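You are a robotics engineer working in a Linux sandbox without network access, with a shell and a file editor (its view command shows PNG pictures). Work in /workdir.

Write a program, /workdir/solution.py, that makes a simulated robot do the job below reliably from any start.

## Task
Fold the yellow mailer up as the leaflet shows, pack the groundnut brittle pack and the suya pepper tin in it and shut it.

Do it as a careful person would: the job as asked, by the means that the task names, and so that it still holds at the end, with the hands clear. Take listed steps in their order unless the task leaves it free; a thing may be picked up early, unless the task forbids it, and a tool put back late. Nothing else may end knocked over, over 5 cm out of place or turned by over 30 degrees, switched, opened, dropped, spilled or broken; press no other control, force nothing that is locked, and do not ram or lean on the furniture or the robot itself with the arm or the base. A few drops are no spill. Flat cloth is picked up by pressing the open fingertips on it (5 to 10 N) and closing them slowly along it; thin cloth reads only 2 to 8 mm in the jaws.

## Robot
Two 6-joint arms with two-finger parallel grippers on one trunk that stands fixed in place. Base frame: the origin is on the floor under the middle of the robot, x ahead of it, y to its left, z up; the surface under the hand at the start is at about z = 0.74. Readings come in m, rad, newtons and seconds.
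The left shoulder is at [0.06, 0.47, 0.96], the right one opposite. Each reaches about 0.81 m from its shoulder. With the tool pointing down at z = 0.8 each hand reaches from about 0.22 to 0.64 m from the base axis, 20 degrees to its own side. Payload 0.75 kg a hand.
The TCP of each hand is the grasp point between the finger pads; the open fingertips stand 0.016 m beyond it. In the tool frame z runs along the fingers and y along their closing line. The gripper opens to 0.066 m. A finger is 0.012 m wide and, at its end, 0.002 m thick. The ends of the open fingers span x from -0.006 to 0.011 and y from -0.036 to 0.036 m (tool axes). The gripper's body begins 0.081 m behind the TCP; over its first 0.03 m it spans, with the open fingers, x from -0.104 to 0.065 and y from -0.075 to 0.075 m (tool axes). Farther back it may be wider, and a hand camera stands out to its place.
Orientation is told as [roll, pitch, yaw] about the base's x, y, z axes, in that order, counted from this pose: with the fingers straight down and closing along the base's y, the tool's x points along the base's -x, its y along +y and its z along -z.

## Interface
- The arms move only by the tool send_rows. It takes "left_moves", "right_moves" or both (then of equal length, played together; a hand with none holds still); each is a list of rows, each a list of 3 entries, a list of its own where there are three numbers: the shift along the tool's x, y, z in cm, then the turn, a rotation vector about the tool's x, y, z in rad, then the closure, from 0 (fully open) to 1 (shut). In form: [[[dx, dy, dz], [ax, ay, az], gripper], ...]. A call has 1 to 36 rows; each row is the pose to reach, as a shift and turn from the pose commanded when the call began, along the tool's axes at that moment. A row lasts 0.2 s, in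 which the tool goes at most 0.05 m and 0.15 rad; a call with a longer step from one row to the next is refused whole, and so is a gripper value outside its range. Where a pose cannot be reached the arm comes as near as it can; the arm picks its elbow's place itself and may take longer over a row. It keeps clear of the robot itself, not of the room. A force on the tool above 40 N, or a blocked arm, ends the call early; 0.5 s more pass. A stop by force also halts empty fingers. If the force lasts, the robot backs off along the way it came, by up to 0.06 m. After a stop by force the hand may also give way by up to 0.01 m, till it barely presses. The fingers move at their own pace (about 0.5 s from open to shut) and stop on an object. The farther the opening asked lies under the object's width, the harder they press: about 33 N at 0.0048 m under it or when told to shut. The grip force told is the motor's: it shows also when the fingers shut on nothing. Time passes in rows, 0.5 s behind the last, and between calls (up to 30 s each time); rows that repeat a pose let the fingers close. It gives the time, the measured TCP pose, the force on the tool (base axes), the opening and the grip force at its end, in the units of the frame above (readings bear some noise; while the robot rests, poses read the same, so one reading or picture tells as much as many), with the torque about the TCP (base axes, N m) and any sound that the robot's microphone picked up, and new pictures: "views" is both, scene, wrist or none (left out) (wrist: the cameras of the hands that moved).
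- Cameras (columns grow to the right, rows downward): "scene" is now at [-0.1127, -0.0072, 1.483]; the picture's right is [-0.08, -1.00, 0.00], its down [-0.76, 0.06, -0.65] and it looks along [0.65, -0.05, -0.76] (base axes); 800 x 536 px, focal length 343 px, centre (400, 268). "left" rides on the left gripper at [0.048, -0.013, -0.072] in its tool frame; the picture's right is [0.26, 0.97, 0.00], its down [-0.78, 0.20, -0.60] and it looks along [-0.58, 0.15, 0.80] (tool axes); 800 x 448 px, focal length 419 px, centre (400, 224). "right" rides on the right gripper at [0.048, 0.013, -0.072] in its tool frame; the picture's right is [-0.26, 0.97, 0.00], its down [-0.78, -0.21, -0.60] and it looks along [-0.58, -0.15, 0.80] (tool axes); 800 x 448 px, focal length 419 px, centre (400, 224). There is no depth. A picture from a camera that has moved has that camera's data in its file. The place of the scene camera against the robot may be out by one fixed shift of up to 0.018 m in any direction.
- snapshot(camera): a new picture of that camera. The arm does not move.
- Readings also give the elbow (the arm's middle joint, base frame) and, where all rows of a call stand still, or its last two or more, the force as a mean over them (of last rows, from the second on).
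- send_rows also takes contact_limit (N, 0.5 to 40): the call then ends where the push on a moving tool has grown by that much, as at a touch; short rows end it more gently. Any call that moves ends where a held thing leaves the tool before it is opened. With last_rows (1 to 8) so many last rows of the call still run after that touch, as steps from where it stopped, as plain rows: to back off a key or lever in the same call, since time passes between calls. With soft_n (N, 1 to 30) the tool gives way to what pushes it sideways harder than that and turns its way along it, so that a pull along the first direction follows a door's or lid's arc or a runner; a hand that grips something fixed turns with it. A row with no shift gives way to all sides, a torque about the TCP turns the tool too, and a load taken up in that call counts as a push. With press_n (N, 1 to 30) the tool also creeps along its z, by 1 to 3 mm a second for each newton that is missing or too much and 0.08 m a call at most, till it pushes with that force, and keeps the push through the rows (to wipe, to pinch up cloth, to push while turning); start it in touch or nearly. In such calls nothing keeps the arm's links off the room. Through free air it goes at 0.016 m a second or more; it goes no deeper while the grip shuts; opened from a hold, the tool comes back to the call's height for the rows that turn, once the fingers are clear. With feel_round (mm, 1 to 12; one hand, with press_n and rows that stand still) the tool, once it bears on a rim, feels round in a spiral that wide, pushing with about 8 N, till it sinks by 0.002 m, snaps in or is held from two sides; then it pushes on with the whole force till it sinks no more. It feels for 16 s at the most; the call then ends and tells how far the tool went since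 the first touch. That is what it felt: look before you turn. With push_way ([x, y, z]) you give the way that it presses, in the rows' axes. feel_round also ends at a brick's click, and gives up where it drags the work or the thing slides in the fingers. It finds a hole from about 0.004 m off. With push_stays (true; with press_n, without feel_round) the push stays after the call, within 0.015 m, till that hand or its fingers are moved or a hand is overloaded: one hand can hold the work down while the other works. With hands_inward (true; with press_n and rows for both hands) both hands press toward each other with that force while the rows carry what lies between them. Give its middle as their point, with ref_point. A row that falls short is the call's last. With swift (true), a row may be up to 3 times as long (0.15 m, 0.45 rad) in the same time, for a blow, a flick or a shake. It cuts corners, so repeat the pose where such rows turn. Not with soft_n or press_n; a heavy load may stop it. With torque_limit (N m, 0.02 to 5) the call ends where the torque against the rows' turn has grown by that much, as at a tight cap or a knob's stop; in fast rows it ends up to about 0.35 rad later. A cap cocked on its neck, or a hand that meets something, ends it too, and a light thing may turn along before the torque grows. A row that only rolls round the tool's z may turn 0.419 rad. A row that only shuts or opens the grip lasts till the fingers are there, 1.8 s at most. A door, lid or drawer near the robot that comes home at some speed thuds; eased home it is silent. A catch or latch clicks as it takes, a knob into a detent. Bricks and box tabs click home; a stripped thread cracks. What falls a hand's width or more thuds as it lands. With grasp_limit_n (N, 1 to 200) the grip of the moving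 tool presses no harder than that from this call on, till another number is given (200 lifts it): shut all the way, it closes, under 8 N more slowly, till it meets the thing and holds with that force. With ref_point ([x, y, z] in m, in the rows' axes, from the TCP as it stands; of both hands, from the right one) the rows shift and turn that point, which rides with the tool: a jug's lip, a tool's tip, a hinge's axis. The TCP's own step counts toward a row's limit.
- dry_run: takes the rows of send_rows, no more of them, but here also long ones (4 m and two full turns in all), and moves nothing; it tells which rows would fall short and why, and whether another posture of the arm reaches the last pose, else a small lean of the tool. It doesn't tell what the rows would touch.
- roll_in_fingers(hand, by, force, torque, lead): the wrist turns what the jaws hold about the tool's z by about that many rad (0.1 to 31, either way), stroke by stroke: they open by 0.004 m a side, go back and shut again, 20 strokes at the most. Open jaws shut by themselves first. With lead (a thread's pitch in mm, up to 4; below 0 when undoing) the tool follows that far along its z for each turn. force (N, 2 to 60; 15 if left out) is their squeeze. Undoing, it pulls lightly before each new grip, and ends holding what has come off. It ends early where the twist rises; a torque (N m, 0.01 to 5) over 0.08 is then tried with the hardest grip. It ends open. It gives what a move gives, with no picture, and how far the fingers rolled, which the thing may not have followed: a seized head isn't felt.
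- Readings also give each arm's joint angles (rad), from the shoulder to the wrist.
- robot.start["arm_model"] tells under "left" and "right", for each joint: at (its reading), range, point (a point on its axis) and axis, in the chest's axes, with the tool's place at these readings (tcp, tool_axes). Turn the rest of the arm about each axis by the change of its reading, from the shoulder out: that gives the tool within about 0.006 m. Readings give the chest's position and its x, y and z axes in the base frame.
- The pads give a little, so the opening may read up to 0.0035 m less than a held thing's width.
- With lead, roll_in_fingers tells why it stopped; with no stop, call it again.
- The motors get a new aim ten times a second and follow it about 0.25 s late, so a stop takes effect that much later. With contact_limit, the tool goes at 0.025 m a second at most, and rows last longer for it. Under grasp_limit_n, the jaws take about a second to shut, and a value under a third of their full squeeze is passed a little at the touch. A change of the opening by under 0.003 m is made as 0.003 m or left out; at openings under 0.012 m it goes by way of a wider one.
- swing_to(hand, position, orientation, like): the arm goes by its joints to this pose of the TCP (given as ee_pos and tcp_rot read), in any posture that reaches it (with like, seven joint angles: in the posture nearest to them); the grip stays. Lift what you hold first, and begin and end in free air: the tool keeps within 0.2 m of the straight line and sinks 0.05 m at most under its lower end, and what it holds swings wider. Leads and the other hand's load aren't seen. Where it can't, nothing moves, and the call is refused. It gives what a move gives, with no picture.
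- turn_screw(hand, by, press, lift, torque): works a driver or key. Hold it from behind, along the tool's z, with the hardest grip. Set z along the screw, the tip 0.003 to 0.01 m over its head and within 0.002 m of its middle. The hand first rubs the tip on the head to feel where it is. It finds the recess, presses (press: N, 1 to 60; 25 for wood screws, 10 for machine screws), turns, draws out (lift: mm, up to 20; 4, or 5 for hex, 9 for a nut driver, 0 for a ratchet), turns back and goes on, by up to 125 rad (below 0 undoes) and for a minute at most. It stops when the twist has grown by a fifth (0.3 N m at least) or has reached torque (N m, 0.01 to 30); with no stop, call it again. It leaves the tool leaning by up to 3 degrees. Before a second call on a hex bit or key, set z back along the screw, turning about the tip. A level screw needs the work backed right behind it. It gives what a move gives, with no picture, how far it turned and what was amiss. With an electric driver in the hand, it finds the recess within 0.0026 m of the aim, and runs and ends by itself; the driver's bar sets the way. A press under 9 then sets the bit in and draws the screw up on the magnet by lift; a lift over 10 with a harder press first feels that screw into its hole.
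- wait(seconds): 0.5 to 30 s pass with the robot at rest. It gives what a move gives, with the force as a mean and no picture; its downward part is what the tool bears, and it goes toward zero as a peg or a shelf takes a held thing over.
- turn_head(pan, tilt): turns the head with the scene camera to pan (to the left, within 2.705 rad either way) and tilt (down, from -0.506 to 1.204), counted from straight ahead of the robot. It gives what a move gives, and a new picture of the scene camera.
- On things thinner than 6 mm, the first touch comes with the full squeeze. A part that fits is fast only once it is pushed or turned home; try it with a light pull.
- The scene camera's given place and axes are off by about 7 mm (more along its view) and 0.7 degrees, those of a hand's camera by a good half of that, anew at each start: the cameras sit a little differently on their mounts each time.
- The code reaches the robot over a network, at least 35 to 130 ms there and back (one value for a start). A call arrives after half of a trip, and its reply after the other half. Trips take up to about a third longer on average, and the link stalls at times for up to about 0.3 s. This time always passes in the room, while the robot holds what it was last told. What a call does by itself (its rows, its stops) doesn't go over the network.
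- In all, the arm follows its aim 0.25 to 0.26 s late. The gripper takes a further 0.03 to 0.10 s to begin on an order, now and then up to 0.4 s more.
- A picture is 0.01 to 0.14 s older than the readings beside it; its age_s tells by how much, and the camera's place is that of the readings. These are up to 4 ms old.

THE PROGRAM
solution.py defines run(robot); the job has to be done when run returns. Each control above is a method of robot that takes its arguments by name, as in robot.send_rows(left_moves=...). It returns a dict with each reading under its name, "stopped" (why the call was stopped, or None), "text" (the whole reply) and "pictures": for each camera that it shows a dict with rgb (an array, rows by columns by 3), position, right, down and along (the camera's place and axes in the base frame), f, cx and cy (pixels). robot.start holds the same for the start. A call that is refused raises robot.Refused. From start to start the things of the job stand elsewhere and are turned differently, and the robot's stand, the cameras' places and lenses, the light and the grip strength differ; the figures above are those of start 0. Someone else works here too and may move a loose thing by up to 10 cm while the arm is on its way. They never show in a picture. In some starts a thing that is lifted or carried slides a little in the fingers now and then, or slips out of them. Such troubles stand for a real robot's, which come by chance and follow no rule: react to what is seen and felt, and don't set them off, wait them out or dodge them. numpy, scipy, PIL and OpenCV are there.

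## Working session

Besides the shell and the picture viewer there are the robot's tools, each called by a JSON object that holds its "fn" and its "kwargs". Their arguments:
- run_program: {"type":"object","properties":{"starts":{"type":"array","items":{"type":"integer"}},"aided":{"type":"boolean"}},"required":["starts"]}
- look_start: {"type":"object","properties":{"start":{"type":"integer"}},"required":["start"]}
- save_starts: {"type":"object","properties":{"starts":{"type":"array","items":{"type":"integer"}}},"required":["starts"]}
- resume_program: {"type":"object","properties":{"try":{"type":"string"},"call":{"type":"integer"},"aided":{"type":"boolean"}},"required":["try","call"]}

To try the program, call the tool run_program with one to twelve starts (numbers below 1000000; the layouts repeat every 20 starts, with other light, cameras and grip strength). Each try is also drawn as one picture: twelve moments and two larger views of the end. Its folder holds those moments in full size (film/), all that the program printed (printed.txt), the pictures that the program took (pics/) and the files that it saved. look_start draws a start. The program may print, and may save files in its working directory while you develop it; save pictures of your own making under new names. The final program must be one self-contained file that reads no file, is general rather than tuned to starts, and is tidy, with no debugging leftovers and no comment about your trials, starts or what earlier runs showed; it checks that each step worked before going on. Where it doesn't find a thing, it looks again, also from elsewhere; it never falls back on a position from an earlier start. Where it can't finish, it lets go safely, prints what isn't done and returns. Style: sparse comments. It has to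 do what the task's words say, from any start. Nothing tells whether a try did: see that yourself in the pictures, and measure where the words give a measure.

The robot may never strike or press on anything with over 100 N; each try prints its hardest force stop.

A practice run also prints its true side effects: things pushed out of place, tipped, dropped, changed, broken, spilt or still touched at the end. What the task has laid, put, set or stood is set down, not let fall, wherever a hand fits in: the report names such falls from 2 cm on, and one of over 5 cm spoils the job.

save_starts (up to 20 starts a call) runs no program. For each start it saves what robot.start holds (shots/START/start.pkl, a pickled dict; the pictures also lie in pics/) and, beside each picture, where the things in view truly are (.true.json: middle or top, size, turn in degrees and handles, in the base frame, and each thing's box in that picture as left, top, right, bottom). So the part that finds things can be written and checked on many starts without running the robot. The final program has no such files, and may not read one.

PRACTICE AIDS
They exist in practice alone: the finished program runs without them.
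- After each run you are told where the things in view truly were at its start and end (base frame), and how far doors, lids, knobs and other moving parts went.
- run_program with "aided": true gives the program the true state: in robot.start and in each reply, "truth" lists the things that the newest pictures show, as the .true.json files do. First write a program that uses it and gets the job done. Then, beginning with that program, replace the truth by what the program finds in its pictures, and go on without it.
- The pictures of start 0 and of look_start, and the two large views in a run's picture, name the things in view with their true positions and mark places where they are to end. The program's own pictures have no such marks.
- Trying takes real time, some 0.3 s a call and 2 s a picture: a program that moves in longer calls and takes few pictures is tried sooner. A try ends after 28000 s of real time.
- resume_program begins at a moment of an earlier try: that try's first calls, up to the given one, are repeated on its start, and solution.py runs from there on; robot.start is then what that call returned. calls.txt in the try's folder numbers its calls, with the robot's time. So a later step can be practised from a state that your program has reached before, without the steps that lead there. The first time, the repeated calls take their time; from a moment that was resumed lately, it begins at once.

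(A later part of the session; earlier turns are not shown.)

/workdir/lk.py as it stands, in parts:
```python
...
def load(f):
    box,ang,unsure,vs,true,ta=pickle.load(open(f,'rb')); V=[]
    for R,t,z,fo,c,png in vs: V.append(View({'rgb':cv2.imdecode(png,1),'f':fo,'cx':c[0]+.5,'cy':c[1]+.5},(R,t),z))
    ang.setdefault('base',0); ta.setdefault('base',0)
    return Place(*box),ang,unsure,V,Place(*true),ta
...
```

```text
truly, at the end (base frame, m): yellow mailer left wall top middle [0.383, 0.109, 0.807], turned to 81.1 degrees (shut 90.0, open 0.0); yellow mailer right wall top middle [0.379, -0.081, 0.807], turned to 81.8 degrees (shut 90.0, open 0.0); yellow mailer left outer wall middle [0.383, 0.113, 0.774], turned to 89.6 degrees (shut 90.0, open 0.0); yellow mailer left lid wing middle [0.383, 0.102, 0.78], turned to 89.1 degrees (shut 90.0, open 0.0); yellow mailer left inner wall middle [0.383, 0.106, 0.776], turned to 98.2 degrees (shut 90.0, open 0.0); yellow mailer right outer wall middle [0.379, -0.084, 0.774], turned to 89.6 degrees (shut 90.0, open 0.0); yellow mailer right lid wing middle [0.38, -0.073, 0.78], turned to 89.1 degrees (shut 90.0, open 0.0); yellow mailer right inner wall middle [0.379, -0.077, 0.775], turned to 97.5 degrees (shut 90.0, open 0.0); yellow mailer lid middle [0.381, 0.014, 0.804], turned to 91.2 degrees (shut 90.0, open 0.0); yellow mailer front wall middle [0.322, 0.015, 0.774], turned to 89.3 degrees (shut 90.0, open 0.0); yellow mailer tuck flap middle [0.325, 0.015, 0.773], turned to 88.4 degrees (shut 90.0, open 0.0); yellow mailer back wall middle [0.439, 0.013, 0.774], turned to 91.1 degrees (shut 90.0, open 0.0)
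truly, parts that move: yellow mailer right back ear turns from 90 (shut) to 0 (open) degrees: 0 at the start, 0 to 166.3 on the way, 89.5 at the end; yellow mailer right lid wing turns from 90 (shut) to 0 (open) degrees: 0 at the start, -3.4 to 91.7 on the way, 89.1 at the end; yellow mailer right wall top turns from 90 (shut) to 0 (open) degrees: 0 at the start, -0.2 to 98.2 on the way, 81.8 at the end; yellow mailer right outer wall turns from 90 (shut) to 0 (open) degrees: -0 at the start, -0 to 90.4 on the way, 89.6 at the end; yellow mailer right inner wall turns from 90 (shut) to 0 (open) degrees: 0 at the start, 0 to 105 on the way, 97.5 at the end; yellow mailer back wall turns from 90 (shut) to 0 (open) degrees: -0 at the start, -0 to 92.3 on the way, 91.1 at the end; yellow mailer lid turns from 90 (shut) to 0 (open) degrees: -0 at the start, -34.8 to 91.2 on the way, 91.2 at the end; yellow mailer front wall turns from 90 (shut) to 0 (open) degrees: 0 at the start, 0 to 150.6 on the way, 89.3 at the end
The mailer is folded, packed and shut.

start 406: the program ran to its end; ended at 668 s after 238 calls; force stops 0; side effects: none; picture: runs/100_start406/film.png
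truly, at the start (base frame, m): yellow mailer middle [0.289, 0.003, 0.741], turned -95.0 degrees; groundnut brittle pack middle [0.474, -0.292, 0.749], turned 38.0 degrees; yellow mailer inside top [0.293, 0.003, 0.743], turned -95.0 degrees; suya pepper tin middle [0.467, 0.274, 0.749], turned 111.0 degrees; yellow mailer left outer wall middle [0.3, 0.134, 0.741], turned to -0.0 degrees (shut 90.0, open 0.0); yellow mailer left wall top middle [0.303, 0.17, 0.741], turned to 0.0 degrees (shut 90.0, open 0.0); yellow mailer left inner wall middle [0.306, 0.205, 0.741], turned to 0.0 degrees (shut 90.0, open 0.0); yellow mailer left back ear middle [0.389, 0.117, 0.741], turned to 0.0 degrees (shut 90.0, open 0.0); yellow mailer left front ear middle [0.209, 0.132, 0.741], turned to -0.0 degrees (shut 90.0, open 0.0); yellow mailer back wall middle [0.381, -0.004, 0.741], turned to -0.0 degrees (shut 90.0, open 0.0); yellow mailer left lid wing middle [0.48, 0.099, 0.741], turned to 0.0 degrees (shut 90.0, open 0.0); yellow mailer front wall middle [0.198, 0.011, 0.741], turned to 0.0 degrees (shut 90.0, open 0.0); yellow mailer right outer wall middle [0.279, -0.127, 0.741], turned to -0.0 degrees (shut 90.0, open 0.0); yellow mailer right wall top middle [0.276, -0.163, 0.741], turned to 0.0 degrees (shut 90.0, open 0.0); yellow mailer lid middle [0.47, -0.011, 0.741], turned to -0.0 degrees (shut 90.0, open 0.0); yellow mailer right inner wall middle [0.273, -0.198, 0.741], turned to 0.0 degrees (shut 90.0, open 0.0)
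truly, at the end (base frame, m): yellow mailer left wall top middle [0.375, 0.102, 0.807], turned to 82.8 degrees (shut 90.0, open 0.0); yellow mailer right wall top middle [0.376, -0.089, 0.807], turned to 80.7 degrees (shut 90.0, open 0.0); yellow mailer left outer wall middle [0.375, 0.105, 0.774], turned to 89.6 degrees (shut 90.0, open 0.0); yellow mailer left lid wing middle [0.376, 0.094, 0.78], turned to 89.1 degrees (shut 90.0, open 0.0); yellow mailer left inner wall middle [0.375, 0.098, 0.775], turned to 96.6 degrees (shut 90.0, open 0.0); yellow mailer right outer wall middle [0.376, -0.092, 0.774], turned to 89.6 degrees (shut 90.0, open 0.0); yellow mailer right lid wing middle [0.377, -0.081, 0.78], turned to 89.1 degrees (shut 90.0, open 0.0); yellow mailer right inner wall middle [0.376, -0.085, 0.776], turned to 98.6 degrees (shut 90.0, open 0.0); yellow mailer lid middle [0.376, 0.006, 0.804], turned to 91.3 degrees (shut 90.0, open 0.0); yellow mailer front wall middle [0.316, 0.006, 0.774], turned to 89.4 degrees (shut 90.0, open 0.0); yellow mailer tuck flap middle [0.319, 0.006, 0.773], turned to 88.3 degrees (shut 90.0, open 0.0); yellow mailer back wall middle [0.434, 0.007, 0.774], turned to 91.0 degrees (shut 90.0, open 0.0); leaflet middle [0.687, 0.285, 0.873], turned -100.0 degrees
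truly, parts that move: yellow mailer left outer wall turns from 90 (shut) to 0 (open) degrees: -0 at the start, -0 to 90.4 on the way, 89.6 at the end; yellow mailer left wall top turns from 90 (shut) to 0 (open) degrees: 0 at the start, 0 to 98.4 on the way, 82.8 at the end; yellow mailer left inner wall turns from 90 (shut) to 0 (open) degrees: 0 at the start, 0 to 106.2 on the way, 96.6 at the end; yellow mailer left back ear turns from 90 (shut) to 0 (open) degrees: 0 at the start, 0 to 171.1 on the way, 89.5 at the end; yellow mailer left front ear turns from 90 (shut) to 0 (open) degrees: -0 at the start, -34 to 169.8 on the way, 89.5 at the end; yellow mailer back wall turns from 90 (shut) to 0 (open) degrees: -0 at the start, -0.1 to 92.3 on the way, 91 at the end; yellow mailer left lid wing turns from 90 (shut) to 0 (open) degrees: 0 at the start, -3.5 to 90.8 on the way, 89.1 at the end; yellow mailer front wall turns from 90 (shut) to 0 (open) degrees: 0 at the start, 0 to 149.8 on the way, 89.4 at the end
The mailer is folded, packed and shut.

start 407: the program ran to its end; ended at 710 s after 246 calls; force stops 0; side effects: none; picture: runs/100_start407/film.png
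truly, at the start (base frame, m): yellow mailer middle [0.326, 0.051, 0.741], turned -53.0 degrees; groundnut brittle pack middle [0.649, -0.106, 0.749], turned 170.0 degrees; yellow mailer inside top [0.329, 0.054, 0.743], turned -53.0 degrees; suya pepper tin middle [0.467, 0.34, 0.749], turned -117.0 degrees; yellow mailer left back ear middle [0.324, 0.202, 0.741], turned to 0.0 degrees (shut 90.0, open 0.0); yellow mailer left lid wing middle [0.404, 0.25, 0.741], turned to 0.0 degrees (shut 90.0, open 0.0); yellow mailer back wall middle [0.399, 0.107, 0.741], turned to -0.0 degrees (shut 90.0, open 0.0); yellow mailer lid middle [0.471, 0.161, 0.741], turned to -0.0 degrees (shut 90.0, open 0.0); yellow mailer left outer wall middle [0.247, 0.155, 0.741], turned to -0.0 degrees (shut 90.0, open 0.0); yellow mailer left wall top middle [0.225, 0.184, 0.741], turned to 0.0 degrees (shut 90.0, open 0.0); yellow mailer left inner wall middle [0.204, 0.212, 0.741], turned to 0.0 degrees (shut 90.0, open 0.0); yellow mailer tuck flap middle [0.539, 0.213, 0.741], turned to -0.0 degrees (shut 90.0, open 0.0); yellow mailer right lid wing middle [0.538, 0.073, 0.741], turned to 0.0 degrees (shut 90.0, open 0.0); yellow mailer right back ear middle [0.471, 0.009, 0.741], turned to 0.0 degrees (shut 90.0, open 0.0); yellow mailer front wall middle [0.254, -0.004, 0.741], turned to 0.0 degrees (shut 90.0, open 0.0); yellow mailer right outer wall middle [0.406, -0.053, 0.741], turned to -0.0 degrees (shut 90.0, open 0.0)
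truly, at the end (base frame, m): yellow mailer left wall top middle [0.374, 0.092, 0.807], turned to 82.9 degrees (shut 90.0, open 0.0); yellow mailer right wall top middle [0.373, -0.098, 0.807], turned to 80.9 degrees (shut 90.0, open 0.0); yellow mailer left outer wall middle [0.374, 0.095, 0.774], turned to 89.6 degrees (shut 90.0, open 0.0); yellow mailer right outer wall middle [0.373, -0.102, 0.774], turned to 89.6 degrees (shut 90.0, open 0.0); yellow mailer left lid wing middle [0.375, 0.084, 0.78], turned to 89.1 degrees (shut 90.0, open 0.0); yellow mailer right lid wing middle [0.374, -0.09, 0.78], turned to 89.1 degrees (shut 90.0, open 0.0); yellow mailer left inner wall middle [0.374, 0.088, 0.775], turned to 96.4 degrees (shut 90.0, open 0.0); yellow mailer right inner wall middle [0.373, -0.094, 0.776], turned to 98.4 degrees (shut 90.0, open 0.0); yellow mailer lid middle [0.374, -0.003, 0.804], turned to 91.5 degrees (shut 90.0, open 0.0); yellow mailer front wall middle [0.314, -0.003, 0.774], turned to 89.4 degrees (shut 90.0, open 0.0); yellow mailer tuck flap middle [0.317, -0.003, 0.773], turned to 88.1 degrees (shut 90.0, open 0.0); yellow mailer back wall middle [0.432, -0.003, 0.774], turned to 90.8 degrees (shut 90.0, open 0.0); leaflet middle [0.752, 0.293, 0.873], turned -86.0 degrees
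truly, parts that move: yellow mailer left back ear turns from 90 (shut) to 0 (open) degrees: 0 at the start, 0 to 164.4 on the way, 89.5 at the end; yellow mailer left lid wing turns from 90 (shut) to 0 (open) degrees: 0 at the start, -3.5 to 91.6 on the way, 89.1 at the end; yellow mailer back wall turns from 90 (shut) to 0 (open) degrees: -0 at the start, -0 to 92.3 on the way, 90.8 at the end; yellow mailer lid turns from 90 (shut) to 0 (open) degrees: -0 at the start, -34.3 to 91.5 on the way, 91.5 at the end; yellow mailer left outer wall turns from 90 (shut) to 0 (open) degrees: -0 at the start, -0 to 90.4 on the way, 89.6 at the end; yellow mailer left wall top turns from 90 (shut) to 0 (open) degrees: 0 at the start, 0 to 98.3 on the way, 82.9 at the end; yellow mailer left inner wall turns from 90 (shut) to 0 (open) degrees: 0 at the start, 0 to 104.6 on the way, 96.4 at the end; yellow mailer tuck flap turns from 90 (shut) to 0 (open) degrees: -0 at the start, -3.8 to 129.3 on the way, 88.1 at the end
The mailer is folded, packed and shut.

start 408: the program ran to its end; ended at 682 s after 235 calls; force stops 0; side effects: none; picture: runs/100_start408/film.png
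truly, at the start (base frame, m): yellow mailer middle [0.382, 0.054, 0.741], turned -51.0 degrees; groundnut brittle pack middle [0.612, -0.193, 0.749], turned -64.0 degrees; yellow mailer inside top [0.385, 0.056, 0.743], turned -51.0 degrees; suya pepper tin middle [0.409, 0.412, 0.749], turned -42.0 degrees; yellow mailer left lid wing middle [0.453, 0.255, 0.741], turned to 0.0 degrees (shut 90.0, open 0.0); yellow mailer right front ear middle [0.389, -0.097, 0.741], turned to -0.0 degrees (shut 90.0, open 0.0); yellow mailer front wall middle [0.311, -0.004, 0.741], turned to 0.0 degrees (shut 90.0, open 0.0); leaflet middle [0.689, 0.47, 0.873], turned -81.0 degrees; yellow mailer tuck flap middle [0.59, 0.223, 0.741], turned to -0.0 degrees (shut 90.0, open 0.0); yellow mailer left back ear middle [0.375, 0.205, 0.741], turned to 0.0 degrees (shut 90.0, open 0.0); yellow mailer right outer wall middle [0.465, -0.048, 0.741], turned to -0.0 degrees (shut 90.0, open 0.0); yellow mailer lid middle [0.523, 0.168, 0.741], turned to -0.0 degrees (shut 90.0, open 0.0); yellow mailer right wall top middle [0.487, -0.076, 0.741], turned to 0.0 degrees (shut 90.0, open 0.0); yellow mailer right inner wall middle [0.51, -0.103, 0.741], turned to 0.0 degrees (shut 90.0, open 0.0); yellow mailer back wall middle [0.453, 0.112, 0.741], turned to -0.0 degrees (shut 90.0, open 0.0); yellow mailer left front ear middle [0.236, 0.091, 0.741], turned to -0.0 degrees (shut 90.0, open 0.0)
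truly, at the end (base frame, m): yellow mailer right wall top middle [0.364, -0.093, 0.807], turned to 82.1 degrees (shut 90.0, open 0.0); yellow mailer left wall top middle [0.362, 0.097, 0.807], turned to 80.9 degrees (shut 90.0, open 0.0); yellow mailer right outer wall middle [0.364, -0.096, 0.774], turned to 89.6 degrees (shut 90.0, open 0.0); yellow mailer left outer wall middle [0.362, 0.101, 0.774], turned to 89.6 degrees (shut 90.0, open 0.0); yellow mailer right lid wing middle [0.365, -0.085, 0.78], turned to 89.1 degrees (shut 90.0, open 0.0); yellow mailer left lid wing middle [0.363, 0.09, 0.78], turned to 89.1 degrees (shut 90.0, open 0.0); yellow mailer right inner wall middle [0.364, -0.089, 0.775], turned to 97.2 degrees (shut 90.0, open 0.0); yellow mailer left inner wall middle [0.362, 0.094, 0.776], turned to 98.4 degrees (shut 90.0, open 0.0); yellow mailer lid middle [0.364, 0.002, 0.804], turned to 91.5 degrees (shut 90.0, open 0.0); yellow mailer front wall middle [0.304, 0.002, 0.774], turned to 89.4 degrees (shut 90.0, open 0.0); yellow mailer tuck flap middle [0.307, 0.002, 0.773], turned to 88.1 degrees (shut 90.0, open 0.0); yellow mailer back wall middle [0.421, 0.003, 0.774], turned to 90.8 degrees (shut 90.0, open 0.0); leaflet middle [0.689, 0.47, 0.873], turned -81.0 degrees
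truly, parts that move: yellow mailer left lid wing turns from 90 (shut) to 0 (open) degrees: 0 at the start, -0.6 to 91.8 on the way, 89.1 at the end; yellow mailer right front ear turns from 90 (shut) to 0 (open) degrees: -0 at the start, -20.3 to 170.1 on the way, 89.5 at the end; yellow mailer front wall turns from 90 (shut) to 0 (open) degrees: 0 at the start, 0 to 145.1 on the way, 89.4 at the end; yellow mailer tuck flap turns from 90 (shut) to 0 (open) degrees: -0 at the start, -3.8 to 127.6 on the way, 88.1 at the end; yellow mailer left back ear turns from 90 (shut) to 0 (open) degrees: 0 at the start, 0 to 168.2 on the way, 89.5 at the end; yellow mailer right outer wall turns from 90 (shut) to 0 (open) degrees: -0 at the start, -0 to 90.4 on the way, 89.6 at the end; yellow mailer lid turns from 90 (shut) to 0 (open) degrees: -0 at the start, -34.8 to 91.5 on the way, 91.5 at the end; yellow mailer right wall top turns from 90 (shut) to 0 (open) degrees: 0 at the start, 0 to 98.5 on the way, 82.1 at the end
The mailer is folded, packed and shut.

start 409: the program ran to its end; ended at 726 s after 262 calls; force stops 0; side effects: none; picture: runs/100_start409/film.png
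truly, at the start (base frame, m): yellow mailer middle [0.362, 0.117, 0.741], turned -69.0 degrees; groundnut brittle pack middle [0.523, -0.172, 0.749], turned 175.0 degrees; yellow mailer inside top [0.366, 0.118, 0.743], turned -69.0 degrees; suya pepper tin middle [0.448, 0.384, 0.749], turned 86.0 degrees; yellow mailer left back ear middle [0.402, 0.263, 0.741], turned to 0.0 degrees (shut 90.0, open 0.0); yellow mailer left lid wing middle [0.491, 0.287, 0.741], turned to 0.0 degrees (shut 90.0, open 0.0); yellow mailer left inner wall middle [0.288, 0.305, 0.741], turned to 0.0 degrees (shut 90.0, open 0.0); yellow mailer left wall top middle [0.301, 0.272, 0.741], turned to 0.0 degrees (shut 90.0, open 0.0); yellow mailer left outer wall middle [0.314, 0.239, 0.741], turned to -0.0 degrees (shut 90.0, open 0.0); yellow mailer lid middle [0.531, 0.183, 0.741], turned to -0.0 degrees (shut 90.0, open 0.0); yellow mailer back wall middle [0.447, 0.15, 0.741], turned to -0.0 degrees (shut 90.0, open 0.0); yellow mailer tuck flap middle [0.611, 0.215, 0.741], turned to -0.0 degrees (shut 90.0, open 0.0); yellow mailer left front ear middle [0.234, 0.197, 0.741], turned to -0.0 degrees (shut 90.0, open 0.0); leaflet middle [0.778, 0.264, 0.873], turned -92.0 degrees
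truly, at the end (base frame, m): yellow mailer left wall top middle [0.379, 0.1, 0.807], turned to 81.2 degrees (shut 90.0, open 0.0); yellow mailer right wall top middle [0.379, -0.09, 0.807], turned to 80.7 degrees (shut 90.0, open 0.0); yellow mailer left outer wall middle [0.379, 0.103, 0.774], turned to 89.6 degrees (shut 90.0, open 0.0); yellow mailer left lid wing middle [0.38, 0.092, 0.78], turned to 89.1 degrees (shut 90.0, open 0.0); yellow mailer right outer wall middle [0.379, -0.094, 0.774], turned to 89.6 degrees (shut 90.0, open 0.0); yellow mailer left inner wall middle [0.379, 0.096, 0.776], turned to 98.1 degrees (shut 90.0, open 0.0); yellow mailer right lid wing middle [0.38, -0.083, 0.78], turned to 89.1 degrees (shut 90.0, open 0.0); yellow mailer right inner wall middle [0.379, -0.087, 0.776], turned to 98.6 degrees (shut 90.0, open 0.0); yellow mailer lid middle [0.38, 0.005, 0.804], turned to 91.5 degrees (shut 90.0, open 0.0); yellow mailer front wall middle [0.32, 0.005, 0.774], turned to 89.4 degrees (shut 90.0, open 0.0); yellow mailer tuck flap middle [0.323, 0.005, 0.773], turned to 88.1 degrees (shut 90.0, open 0.0); yellow mailer back wall middle [0.438, 0.005, 0.774], turned to 90.8 degrees (shut 90.0, open 0.0); leaflet middle [0.778, 0.264, 0.873], turned -92.0 degrees
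truly, parts that move: yellow mailer left back ear turns from 90 (shut) to 0 (open) degrees: 0 at the start, 0 to 162.6 on the way, 89.5 at the end; yellow mailer left lid wing turns from 90 (shut) to 0 (open) degrees: 0 at the start, -3.6 to 90.3 on the way, 89.1 at the end; yellow mailer left inner wall turns from 90 (shut) to 0 (open) degrees: 0 at the start, 0 to 109.4 on the way, 98.1 at the end; yellow mailer left wall top turns from 90 (shut) to 0 (open) degrees: 0 at the start, -0.1 to 98.3 on the way, 81.2 at the end; yellow mailer left outer wall turns from 90 (shut) to 0 (open) degrees: -0 at the start, -0 to 90.4 on the way, 89.6 at the end; yellow mailer lid turns from 90 (shut) to 0 (open) degrees: -0 at the start, -33.8 to 91.5 on the way, 91.5 at the end; yellow mailer back wall turns from 90 (shut) to 0 (open) degrees: -0 at the start, -0.1 to 92.3 on the way, 90.8 at the end; yellow mailer tuck flap turns from 90 (shut) to 0 (open) degrees: -0 at the start, -3.9 to 129.7 on the way, 88.1 at the end
The mailer is folded, packed and shut.
```

View /workdir/runs/100_start405/film.png

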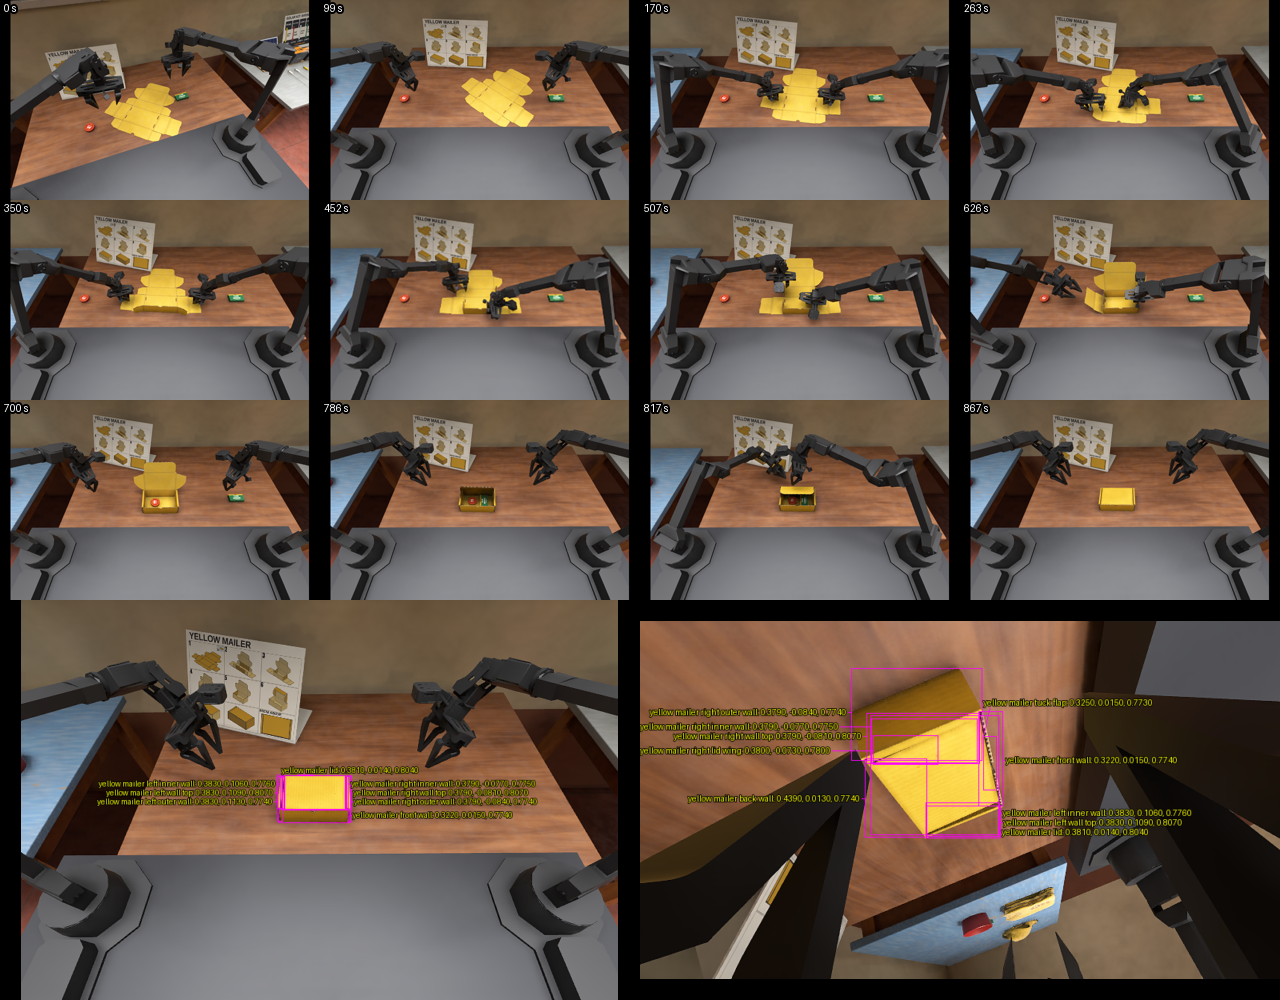

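```bash
cd /workdir && cmp solution.py final_b.py && echo same; for d in runs/100_start40*; do echo "$d: $(cat $d/printed.txt | tr '\n' '|' | cut -c1-200) | stops: $(grep -c -i -E 'stopped' $d/calls.txt)"; done; ls runs/100_start405 runs/100_start405/film; ls runs/100_start405/pics | tail -30; head -5 runs/100_start405/calls.txt | cut -c1-250
```

```text
same
runs/100_start400: The mailer is folded, packed and shut.| | stops: 0
runs/100_start401: The mailer is folded, packed and shut.| | stops: 0
runs/100_start402: The mailer is folded, packed and shut.| | stops: 0
runs/100_start403: The mailer is folded, packed and shut.| | stops: 0
runs/100_start404: The mailer is folded, packed and shut.| | stops: 0
runs/100_start405: The mailer is folded, packed and shut.| | stops: 0
runs/100_start406: The mailer is folded, packed and shut.| | stops: 0
runs/100_start407: The mailer is folded, packed and shut.| | stops: 0
runs/100_start408: The mailer is folded, packed and shut.| | stops: 0
runs/100_start409: The mailer is folded, packed and shut.| | stops: 0
runs/100_start405:
calls.txt
film
film.png
pics
printed.txt
solution.py

runs/100_start405/film:
00_0s.png
01_99s.png
02_170s.png
03_263s.png
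04_350s.png
05_452s.png
06_507s.png
07_626s.png
08_700s.png
09_786s.png
10_817s.png
11_867s.png
344_left.json
344_left.png
344_right.json
344_right.png
344_scene.json
344_scene.png
345_left.json
345_left.png
345_right.json
345_right.png
345_scene.json
345_scene.png
352_left.json
352_left.png
352_right.json
352_right.png
352_scene.json
352_scene.png
353_left.json
353_left.png
353_right.json
353_right.png
353_scene.json
353_scene.png
364_left.json
364_left.png
364_right.json
364_right.png
364_scene.json
364_scene.png
1 2.1 s swing_to
2 3.4 s swing_to
3 4.6 s turn_head
4 7.3 s send_rows
5 9.7 s send_rows
```

```bash
cd /workdir && sed -n 211,215p runs/099_start233/calls.txt | cut -c1-200; echo; for d in runs/100_start40*; do awk '{ $1="";$2="";$3=""; print}' $d/calls.txt; done | sort | uniq -c
cat > chk.py <<'E'
import glob, json, numpy as np, cv2
rows=[]
def crop(f):
    im=cv2.imread(f); j=json.load(open(f[:-4]+'.json'))
    g=lambda k: np.array(j[k],float)
    d=np.array([0.37,0,0.78])-g('position')
    u=int(j['cx']+j['f']*(d@g('right'))/(d@g('along'))); v=int(j['cy']+j['f']*(d@g('down'))/(d@g('along')))
    return im[v-55:v+55,u-80:u+80]
for d in sorted(glob.glob('runs/100_start40*')):
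    fs=sorted(glob.glob(d+'/pics/*_scene.png'))
    hands=sorted(glob.glob(d+'/pics/*_left.png'))
    def score(f):
        c=crop(f).astype(int); b,g,r=c[...,0],c[...,1],c[...,2]
        return ((g>r+15)&(g>b)).sum()
    best=max(fs[-14:],key=score)
    pair=[cv2.resize(crop(f),None,fx=2,fy=2,interpolation=cv2.INTER_CUBIC) for f in (best,fs[-1])]
    cv2.putText(pair[0],d[-3:],(4,18),0,0.6,(255,255,255),2)
    rows.append(np.hstack(pair))
cv2.imwrite('ends100.png',np.vstack([np.hstack(rows[i:i+2]) for i in range(0,10,2)]))
E
python3 chk.py
```

```text
211 544.7 s send_rows
212 548.1 s send_rows
213 550.4 s send_rows
214 552.0 s send_rows
215 553.0 s send_rows

     29    dry_run
   2361    send_rows
     70    snapshot
     31    swing_to
     20    turn_head
     50    wait
```

View /workdir/ends100.png

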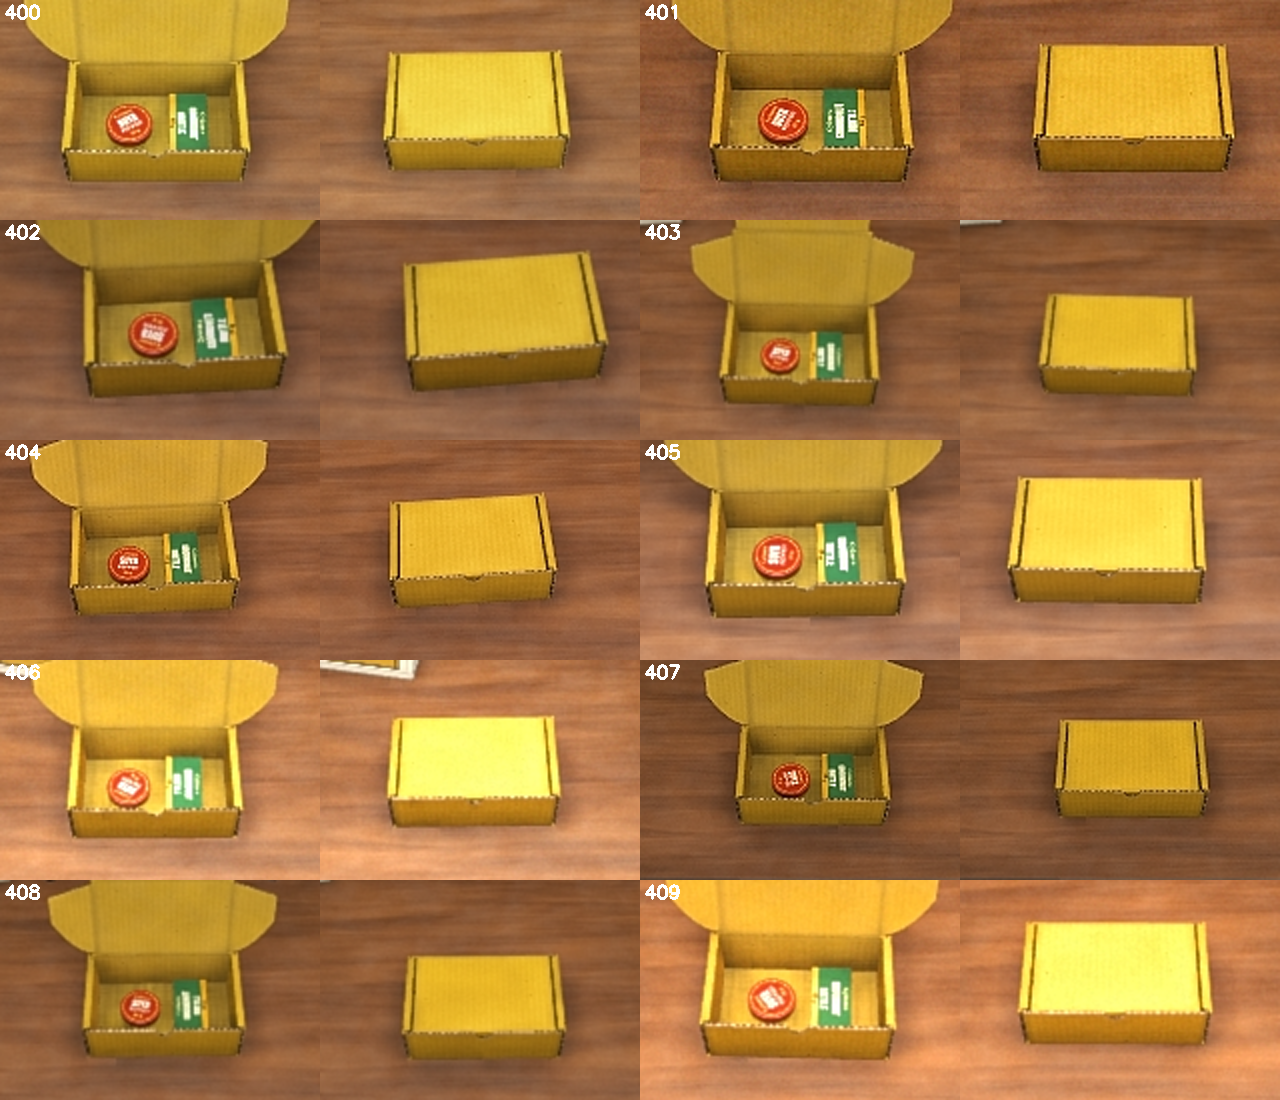

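```bash
cd /workdir && cat src/c_task.py src/f_run.py; grep -n "#" solution.py | cut -c1-160; head -30 solution.py
```

```text
# ---------------------------------------------------------------- finding things and keeping track of them

SURVEY = ((-20, 200, 860, -60, 0, 0), (60, 170, 840, -110, 20, 10), (-30, 150, 830, -20, 20, -10),
          (110, 150, 850, -150, 15, 15), (0, 130, 820, -80, 40, 0), (-50, 140, 850, 15, 5, 0),
          (20, 120, 810, -125, 30, -10))


class Watcher(Rig):
    """Knows where the mailer lies and how far each crease is folded."""

    def __init__(self, robot):
        super().__init__(robot)
        self.head = np.zeros(6)
        self.box = self.goal = None
        self.cameras = "scene"
        self.angles = dict.fromkeys(NAMES, 0.0)

    def frame(self, arm):
        """Makers of points, directions and tool orientations in the mailer's axes, with x toward the arm's own side."""
        def way(*v):
            return self.box.R @ (np.hstack(v) * [-arm.side, 1, 1])

        def at(*p):
            return self.box.origin + way(*p)

        def hand(outward, lidward, camera):
            z = -way(tan(outward), tan(lidward), 1)
            return axes(z, np.cross(z, way(cos(camera), sin(camera), 0)))

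        return at, way, hand

    def rest(self, *arms, views="none"):
        for arm in arms or self.arms:
            arm.finger = 0
        self.move({arm: [To(*arm.rest_pose, arm.grip * arm.holds, 0 * Z)] for arm in arms or self.arms},
                  step=45, swivel=8.5, views=views)

    def withdraw(self, *arms):
        """Lets go of the card and takes the hands away, from wherever they are."""
        for arm in sorted(arms or self.arms, key=lambda a: -a.aim[0][2]):
            if not arm.holds:
                with suppress(Stopped):
                    self.go(arm, To(load=0 * Z), To(grip=min(arm.grip, 0.6 if arm.width > 0.8 else 1)), step=15, rest=3)
            p, R = arm.aim
            back = p - R[:, 2] * np.clip(930 - p[2], 0, 50)
            with suppress(Stopped):
                self.go(arm, To(back, load=0 * Z), To(vec(*back[:2], max(back[2], 890))), step=15,
                        **({} if arm.holds else {"grasp_limit_n": 200}))
            arm.finger = 0
            self.swing(arm, *arm.rest_pose)

    def scene(self):
        """The scene camera's view: the picture of the last move if that is still unused, or a new one."""
        picture = self.pictures.pop("scene", None) or self.robot.snapshot(camera="scene")["pictures"]["scene"]
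        view = View(picture)
        view.R, view.t = shifted((view.R, view.t), self.head)
        return view

    def hand_view(self, arm):
        picture = self.pictures.pop(arm.name, None) or self.robot.snapshot(camera=arm.name)["pictures"][arm.name]
        return View(picture, arm.camera(arm.joints), 3)

    def look(self, unsure=None, *guesses):
        """Finds the mailer anew, and the unsure creases' angles between their bounds. Gives how far it has moved."""
        views = [self.scene()] + [self.hand_view(arm) for arm in self.arms if arm.name in self.pictures]
        before, found = self.box, find_mailer(views, self.box, (self.angles, *guesses), unsure or {})
        LOG.looked(self, found, views, unsure or {})  #DBG
        if not found:
            raise Stopped("the mailer is not to be made out")
        self.box, self.angles = found
        return np.linalg.norm(self.box.points(BASE) - before.points(BASE), axis=1).max()

    def confirm(self):
        """Looks once more just before a touch, as the mailer may have been moved meanwhile."""
        if self.look() > 15:
            raise Stopped("the mailer has been moved")

    def look_again(self, unsure, *guesses):
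        """Looks with the hands at rest, and if that fails, with their cameras too."""
        for pose in (None, SURVEY[0], SURVEY[3]):
            with suppress(Stopped):
                if pose:
                    self.move({arm: [To(*self.viewpoint(arm, self.box, pose, 130))] for arm in self.arms},
                              step=40, views="both")
                return self.look(unsure, *guesses)
        raise Failed("the mailer is not to be made out")

    def until(self, done, unsure, step, *args, tries=8):
        """Does a step that works on the unsure creases, and does it over till the pictures show that it has worked."""
        for _ in range(tries):
            if done():
                return
            before = dict(self.angles)
            try:
                step(*args)
                self.rest(views=self.cameras)
            except Stopped as reason:
                LOG("STOPPED", reason)  #DBG
                self.withdraw()
                self.rest(views=self.cameras)
            if unsure is not None:
                self.look_again(unsure, *[before] * bool(unsure))
        if not done():
            raise Failed("it did not work in %d tries" % tries)

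    def viewpoint(self, arm, place, pose, higher=0):
        x, y, z, yaw, inward, forward = pose
        middle = place.at(0, 40, 0)
        return (vec(0.5 * (middle[0] + 350) + x, 0.5 * middle[1] + arm.side * y, z + higher),
                turn(X, -arm.side * inward) @ turn(Y, -forward) @ turn(Z, arm.side * yaw) @ DOWN)

    def find_blank(self):
        for pan, tilt in ((0.0, 0.95), (0.3, 0.85), (-0.3, 0.85)):
            self.take(self.robot.turn_head(pan=pan, tilt=tilt))
            overview = self.scene()
            score, place = search_blank(overview)
            LOG("blank", score, place.values)  #DBG
            if score > 0.6:
                return overview, place
        raise Failed("no flat blank is to be seen")

    def survey(self):
        """Finds the blank, and by it how the arms and the cameras truly stand."""
        for arm in self.arms:
            self.swing(arm, *arm.rest_pose)
        overview, place = self.find_blank()
        for _ in range(3):
            taken = {arm: [] for arm in self.arms}
            for pose in SURVEY:
                self.move({arm: [To(*self.viewpoint(arm, place, pose))] for arm in self.arms},
                          step=35, swivel=8, rest=1, views="wrist")
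                for arm in self.arms:
                    taken[arm].append((arm.joints, self.pictures.pop(arm.name)))
            self.rest()
            before, (overview, place) = place, self.find_blank()
            if np.abs(place.values - before.values).max() < 7:
                self.box = calibrate_arms(taken, place)
                reported = overview.R, overview.t
                fit_blank(overview, self.box, (16, 12, 8, 5, 3, 2))
                self.head = difference((overview.R, overview.t), reported)
                LOG.surveyed(self)  #DBG
                return
        raise Failed("the blank does not lie still")


def run(robot):
    robot = LOG.prepare(robot)  #DBG
    job = Packer(robot)
    job = LOG.begin(job)  #DBG
    steps = [("find the blank", job.survey),
             ("make room", job.make_room),
             ("lay the blank straight", job.place_blank),
             ("raise the front wall", job.front_wall),
             ("fold the ears in", job.ears),
             ("raise the back wall and roll one side in", job.back_and_side),
             ("roll the other side in", job.other_side),
             ("pack the goods", job.pack),
             ("fold the lid's wings and flap and shut it", job.shut)]
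    for number, (name, step) in enumerate(steps):
        if LOG.skip(job, number): continue  #DBG
        try:
            step()
        except Exception as reason:
            LOG("FAILED", name, reason, __import__("traceback").format_exc())  #DBG
            job.give_up()
            print("Could not %s: %s. Not done: %s." % (name, reason, "; ".join(name for name, _ in steps[number:])))
            return
    LOG.skip(job, 9)  #DBG
    print("The mailer is folded, packed and shut.")
73:# ---------------------------------------------------------------- arms
316:# ---------------------------------------------------------------- pictures
427:# ---------------------------------------------------------------- the flat blank
429:# The right half, seen from above: x to the right from the middle of the base, y toward the lid.
444:# Each panel: its parent, a point of its crease, the way it lies from there when flat, and its corners.
598:# ---------------------------------------------------------------- the mailer as it is being folded
776:# ---------------------------------------------------------------- the goods and the leaflet
856:# ---------------------------------------------------------------- finding things and keeping track of them
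997:# ---------------------------------------------------------------- folding the tray
1483:# ---------------------------------------------------------------- packing and shutting
"""Folds the mailer, packs the tin and the pack, and shuts it. Lengths are in mm, angles mostly in degrees."""
import re
from contextlib import suppress
from copy import copy
from functools import partial
from itertools import product

import cv2
import numpy as np
from scipy.ndimage import map_coordinates
from scipy.optimize import least_squares
from scipy.spatial.transform import Rotation

TABLE = 740.0
CARD = 3.0
JOINTS = [0, 1, 3, 4, 5, 6]
DOWN = np.diag([-1.0, 1.0, -1.0])
X, Y, Z = np.eye(3)


class Failed(Exception):
    """The job cannot go on."""


class Stopped(Exception):
    """A step went wrong and has to be begun anew."""


def vec(*a):
    return np.array(a, float)
```

{"fn": "run_program", "kwargs": {"starts": [410,411,412,413,414,415,416,417,418,419]}}

```text
start 410: the program ran to its end; ended at 799 s after 330 calls; force stops 2, the hardest at 43 N; side effects: brittle pack broken; picture: runs/101_start410/film.png
truly, at the start (base frame, m): yellow mailer middle [0.324, -0.113, 0.741], turned -106.0 degrees; groundnut brittle pack middle [0.439, -0.325, 0.749], turned 133.0 degrees; yellow mailer inside top [0.328, -0.114, 0.743], turned -106.0 degrees; suya pepper tin middle [0.427, 0.196, 0.749], turned -99.0 degrees; yellow mailer right back ear middle [0.376, -0.255, 0.741], turned to 0.0 degrees (shut 90.0, open 0.0); yellow mailer left wall top middle [0.371, 0.047, 0.741], turned to 0.0 degrees (shut 90.0, open 0.0); yellow mailer left inner wall middle [0.381, 0.081, 0.741], turned to 0.0 degrees (shut 90.0, open 0.0); yellow mailer left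 outer wall middle [0.361, 0.012, 0.741], turned to -0.0 degrees (shut 90.0, open 0.0); yellow mailer right outer wall middle [0.287, -0.239, 0.741], turned to -0.0 degrees (shut 90.0, open 0.0); yellow mailer right wall top middle [0.277, -0.273, 0.741], turned to 0.0 degrees (shut 90.0, open 0.0); yellow mailer left front ear middle [0.271, 0.028, 0.741], turned to -0.0 degrees (shut 90.0, open 0.0); yellow mailer right lid wing middle [0.467, -0.271, 0.741], turned to 0.0 degrees (shut 90.0, open 0.0); yellow mailer right inner wall middle [0.267, -0.307, 0.741], turned to 0.0 degrees (shut 90.0, open 0.0); yellow mailer back wall middle [0.412, -0.139, 0.741], turned to -0.0 degrees (shut 90.0, open 0.0); yellow mailer left back ear middle [0.445, -0.022, 0.741], turned to 0.0 degrees (shut 90.0, open 0.0); yellow mailer lid middle [0.498, -0.164, 0.741], turned to -0.0 degrees (shut 90.0, open 0.0)
truly, at the end (base frame, m): yellow mailer middle [0.506, -0.036, 0.741], turned -59.0 degrees; groundnut brittle pack middle [0.439, 0.012, 0.815], turned -146.0 degrees; yellow mailer inside top [0.51, -0.034, 0.743], turned -59.0 degrees; suya pepper tin middle [0.358, 0.024, 0.749], turned -149.0 degrees; yellow mailer left lid wing middle [0.483, 0.069, 0.862], turned to 52.8 degrees (shut 90.0, open 0.0); yellow mailer right front ear middle [0.528, -0.134, 0.773], turned to 89.5 degrees (shut 90.0, open 0.0); yellow mailer left wall top middle [0.457, 0.045, 0.806], turned to 93.6 degrees (shut 90.0, open 0.0); yellow mailer front wall middle [0.456, -0.067, 0.774], turned to 90.3 degrees (shut 90.0, open 0.0); yellow mailer right wall top middle [0.556, -0.117, 0.807], turned to 80.8 degrees (shut 90.0, open 0.0); yellow mailer left outer wall middle [0.455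, 0.048, 0.774], turned to 89.6 degrees (shut 90.0, open 0.0); yellow mailer left inner wall middle [0.459, 0.042, 0.774], turned to 85.8 degrees (shut 90.0, open 0.0); yellow mailer right outer wall middle [0.558, -0.12, 0.774], turned to 89.6 degrees (shut 90.0, open 0.0); yellow mailer right inner wall middle [0.554, -0.114, 0.776], turned to 98.5 degrees (shut 90.0, open 0.0); yellow mailer right lid wing middle [0.61, -0.103, 0.864], turned to -0.0 degrees (shut 90.0, open 0.0); yellow mailer tuck flap middle [0.544, -0.013, 0.949], turned to -0.9 degrees (shut 90.0, open 0.0); yellow mailer lid middle [0.552, -0.008, 0.864], turned to 7.0 degrees (shut 90.0, open 0.0)
truly, parts that move: yellow mailer right back ear turns from 90 (shut) to 0 (open) degrees: 0 at the start, 0 to 164.3 on the way, 89.5 at the end; yellow mailer left wall top turns from 90 (shut) to 0 (open) degrees: 0 at the start, -0.1 to 98 on the way, 93.6 at the end; yellow mailer left inner wall turns from 90 (shut) to 0 (open) degrees: 0 at the start, 0 to 110.1 on the way, 85.8 at the end; yellow mailer left outer wall turns from 90 (shut) to 0 (open) degrees: -0 at the start, -0 to 90.4 on the way, 89.6 at the end; yellow mailer right outer wall turns from 90 (shut) to 0 (open) degrees: -0 at the start, -0 to 90.4 on the way, 89.6 at the end; yellow mailer right wall top turns from 90 (shut) to 0 (open) degrees: 0 at the start, -0.1 to 98.2 on the way, 80.8 at the end; yellow mailer left front ear turns from 90 (shut) to 0 (open) degrees: -0 at the start, -23.2 to 169.5 on the way, 89.6 at the end; yellow mailer right lid wing turns from 90 (shut) to 0 (open) degrees: 0 at the start, 0 to 0 on the way, -0 at the end
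Could not pack the goods: it did not work in 8 tries. Not done: pack the goods; fold the lid's wings and flap and shut it.

start 411: the program ran to its end; ended at 671 s after 240 calls; force stops 0; side effects: none; picture: runs/101_start411/film.png
truly, at the start (base frame, m): yellow mailer middle [0.318, 0.075, 0.741], turned -68.0 degrees; groundnut brittle pack middle [0.466, -0.151, 0.749], turned -117.0 degrees; yellow mailer inside top [0.322, 0.077, 0.743], turned -68.0 degrees; suya pepper tin middle [0.55, 0.363, 0.749], turned 61.0 degrees; yellow mailer right outer wall middle [0.368, -0.046, 0.741], turned to -0.0 degrees (shut 90.0, open 0.0); yellow mailer right wall top middle [0.382, -0.079, 0.741], turned to 0.0 degrees (shut 90.0, open 0.0); yellow mailer right front ear middle [0.281, -0.071, 0.741], turned to -0.0 degrees (shut 90.0, open 0.0); yellow mailer right inner wall middle [0.395, -0.112, 0.741], turned to 0.0 degrees (shut 90.0, open 0.0); yellow mailer right back ear middle [0.448, -0.003, 0.741], turned to 0.0 degrees (shut 90.0, open 0.0); yellow mailer front wall middle [0.234, 0.04, 0.741], turned to 0.0 degrees (shut 90.0, open 0.0); yellow mailer back wall middle [0.403, 0.11, 0.741], turned to -0.0 degrees (shut 90.0, open 0.0); yellow mailer left back ear middle [0.356, 0.222, 0.741], turned to 0.0 degrees (shut 90.0, open 0.0); yellow mailer left lid wing middle [0.445, 0.247, 0.741], turned to 0.0 degrees (shut 90.0, open 0.0); yellow mailer right lid wing middle [0.529, 0.042, 0.741], turned to 0.0 degrees (shut 90.0, open 0.0); yellow mailer left wall top middle [0.255, 0.229, 0.741], turned to 0.0 degrees (shut 90.0, open 0.0); yellow mailer left outer wall middle [0.269, 0.196, 0.741], turned to -0.0 degrees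 (shut 90.0, open 0.0)
truly, at the end (base frame, m): yellow mailer right wall top middle [0.373, -0.095, 0.807], turned to 80.4 degrees (shut 90.0, open 0.0); yellow mailer left wall top middle [0.38, 0.095, 0.807], turned to 83.5 degrees (shut 90.0, open 0.0); yellow mailer right outer wall middle [0.373, -0.099, 0.774], turned to 89.6 degrees (shut 90.0, open 0.0); yellow mailer left outer wall middle [0.38, 0.098, 0.774], turned to 89.6 degrees (shut 90.0, open 0.0); yellow mailer right lid wing middle [0.374, -0.088, 0.78], turned to 89.1 degrees (shut 90.0, open 0.0); yellow mailer left lid wing middle [0.381, 0.087, 0.78], turned to 89.1 degrees (shut 90.0, open 0.0); yellow mailer right inner wall middle [0.373, -0.092, 0.776], turned to 98.8 degrees (shut 90.0, open 0.0); yellow mailer left inner wall middle [0.38, 0.091, 0.775], turned to 95.8 degrees (shut 90.0, open 0.0); yellow mailer lid middle [0.377, 0.0, 0.804], turned to 91.3 degrees (shut 90.0, open 0.0); yellow mailer front wall middle [0.317, 0.002, 0.774], turned to 89.4 degrees (shut 90.0, open 0.0); yellow mailer tuck flap middle [0.32, 0.002, 0.773], turned to 88.3 degrees (shut 90.0, open 0.0); yellow mailer back wall middle [0.435, -0.003, 0.774], turned to 91.0 degrees (shut 90.0, open 0.0)
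truly, parts that move: yellow mailer right outer wall turns from 90 (shut) to 0 (open) degrees: -0 at the start, -0 to 90.4 on the way, 89.6 at the end; yellow mailer right wall top turns from 90 (shut) to 0 (open) degrees: 0 at the start, -0.1 to 98.5 on the way, 80.4 at the end; yellow mailer right front ear turns from 90 (shut) to 0 (open) degrees: -0 at the start, -31.7 to 170.4 on the way, 89.5 at the end; yellow mailer right inner wall turns from 90 (shut) to 0 (open) degrees: 0 at the start, 0 to 107.5 on the way, 98.8 at the end; yellow mailer right back ear turns from 90 (shut) to 0 (open) degrees: 0 at the start, 0 to 170.1 on the way, 89.5 at the end; yellow mailer front wall turns from 90 (shut) to 0 (open) degrees: 0 at the start, 0 to 149.2 on the way, 89.4 at the end; yellow mailer back wall turns from 90 (shut) to 0 (open) degrees: -0 at the start, -0 to 92.3 on the way, 91 at the end; yellow mailer left back ear turns from 90 (shut) to 0 (open) degrees: 0 at the start, 0 to 165.7 on the way, 89.5 at the end
The mailer is folded, packed and shut.

start 412: the program ran to its end; ended at 668 s after 230 calls; force stops 0; side effects: none; picture: runs/101_start412/film.png
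truly, at the start (base frame, m): yellow mailer middle [0.306, 0.016, 0.741], turned -81.0 degrees; groundnut brittle pack middle [0.485, -0.273, 0.749], turned -5.0 degrees; yellow mailer inside top [0.309, 0.016, 0.743], turned -81.0 degrees; suya pepper tin middle [0.513, 0.244, 0.749], turned 33.0 degrees; yellow mailer left outer wall middle [0.284, 0.145, 0.741], turned to -0.0 degrees (shut 90.0, open 0.0); yellow mailer left wall top middle [0.278, 0.18, 0.741], turned to 0.0 degrees (shut 90.0, open 0.0); yellow mailer left back ear middle [0.375, 0.15, 0.741], turned to 0.0 degrees (shut 90.0, open 0.0); yellow mailer left inner wall middle [0.273, 0.215, 0.741], turned to 0.0 degrees (shut 90.0, open 0.0); yellow mailer left front ear middle [0.197, 0.121, 0.741], turned to -0.0 degrees (shut 90.0, open 0.0); yellow mailer back wall middle [0.396, 0.031, 0.741], turned to -0.0 degrees (shut 90.0, open 0.0); yellow mailer left lid wing middle [0.467, 0.155, 0.741], turned to 0.0 degrees (shut 90.0, open 0.0); yellow mailer right front ear middle [0.236, -0.119, 0.741], turned to -0.0 degrees (shut 90.0, open 0.0); yellow mailer front wall middle [0.216, 0.001, 0.741], turned to 0.0 degrees (shut 90.0, open 0.0); yellow mailer right outer wall middle [0.327, -0.113, 0.741], turned to -0.0 degrees (shut 90.0, open 0.0); yellow mailer right wall top middle [0.333, -0.149, 0.741], turned to 0.0 degrees (shut 90.0, open 0.0); yellow mailer lid middle [0.485, 0.045, 0.741], turned to -0.0 degrees (shut 90.0, open 0.0)
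truly, at the end (base frame, m): yellow mailer left wall top middle [0.378, 0.09, 0.807], turned to 81.9 degrees (shut 90.0, open 0.0); yellow mailer right wall top middle [0.373, -0.1, 0.807], turned to 81.1 degrees (shut 90.0, open 0.0); yellow mailer left outer wall middle [0.378, 0.093, 0.774], turned to 89.6 degrees (shut 90.0, open 0.0); yellow mailer left lid wing middle [0.379, 0.082, 0.78], turned to 89.1 degrees (shut 90.0, open 0.0); yellow mailer right outer wall middle [0.373, -0.103, 0.774], turned to 89.6 degrees (shut 90.0, open 0.0); yellow mailer left inner wall middle [0.378, 0.086, 0.775], turned to 97.4 degrees (shut 90.0, open 0.0); yellow mailer right lid wing middle [0.374, -0.092, 0.78], turned to 89.1 degrees (shut 90.0, open 0.0); yellow mailer right inner wall middle [0.373, -0.096, 0.776], turned to 98.2 degrees (shut 90.0, open 0.0); yellow mailer lid middle [0.376, -0.005, 0.804], turned to 91.5 degrees (shut 90.0, open 0.0); yellow mailer front wall middle [0.316, -0.003, 0.774], turned to 89.4 degrees (shut 90.0, open 0.0); yellow mailer tuck flap middle [0.319, -0.003, 0.773], turned to 88.1 degrees (shut 90.0, open 0.0); yellow mailer back wall middle [0.434, -0.007, 0.774], turned to 90.8 degrees (shut 90.0, open 0.0)
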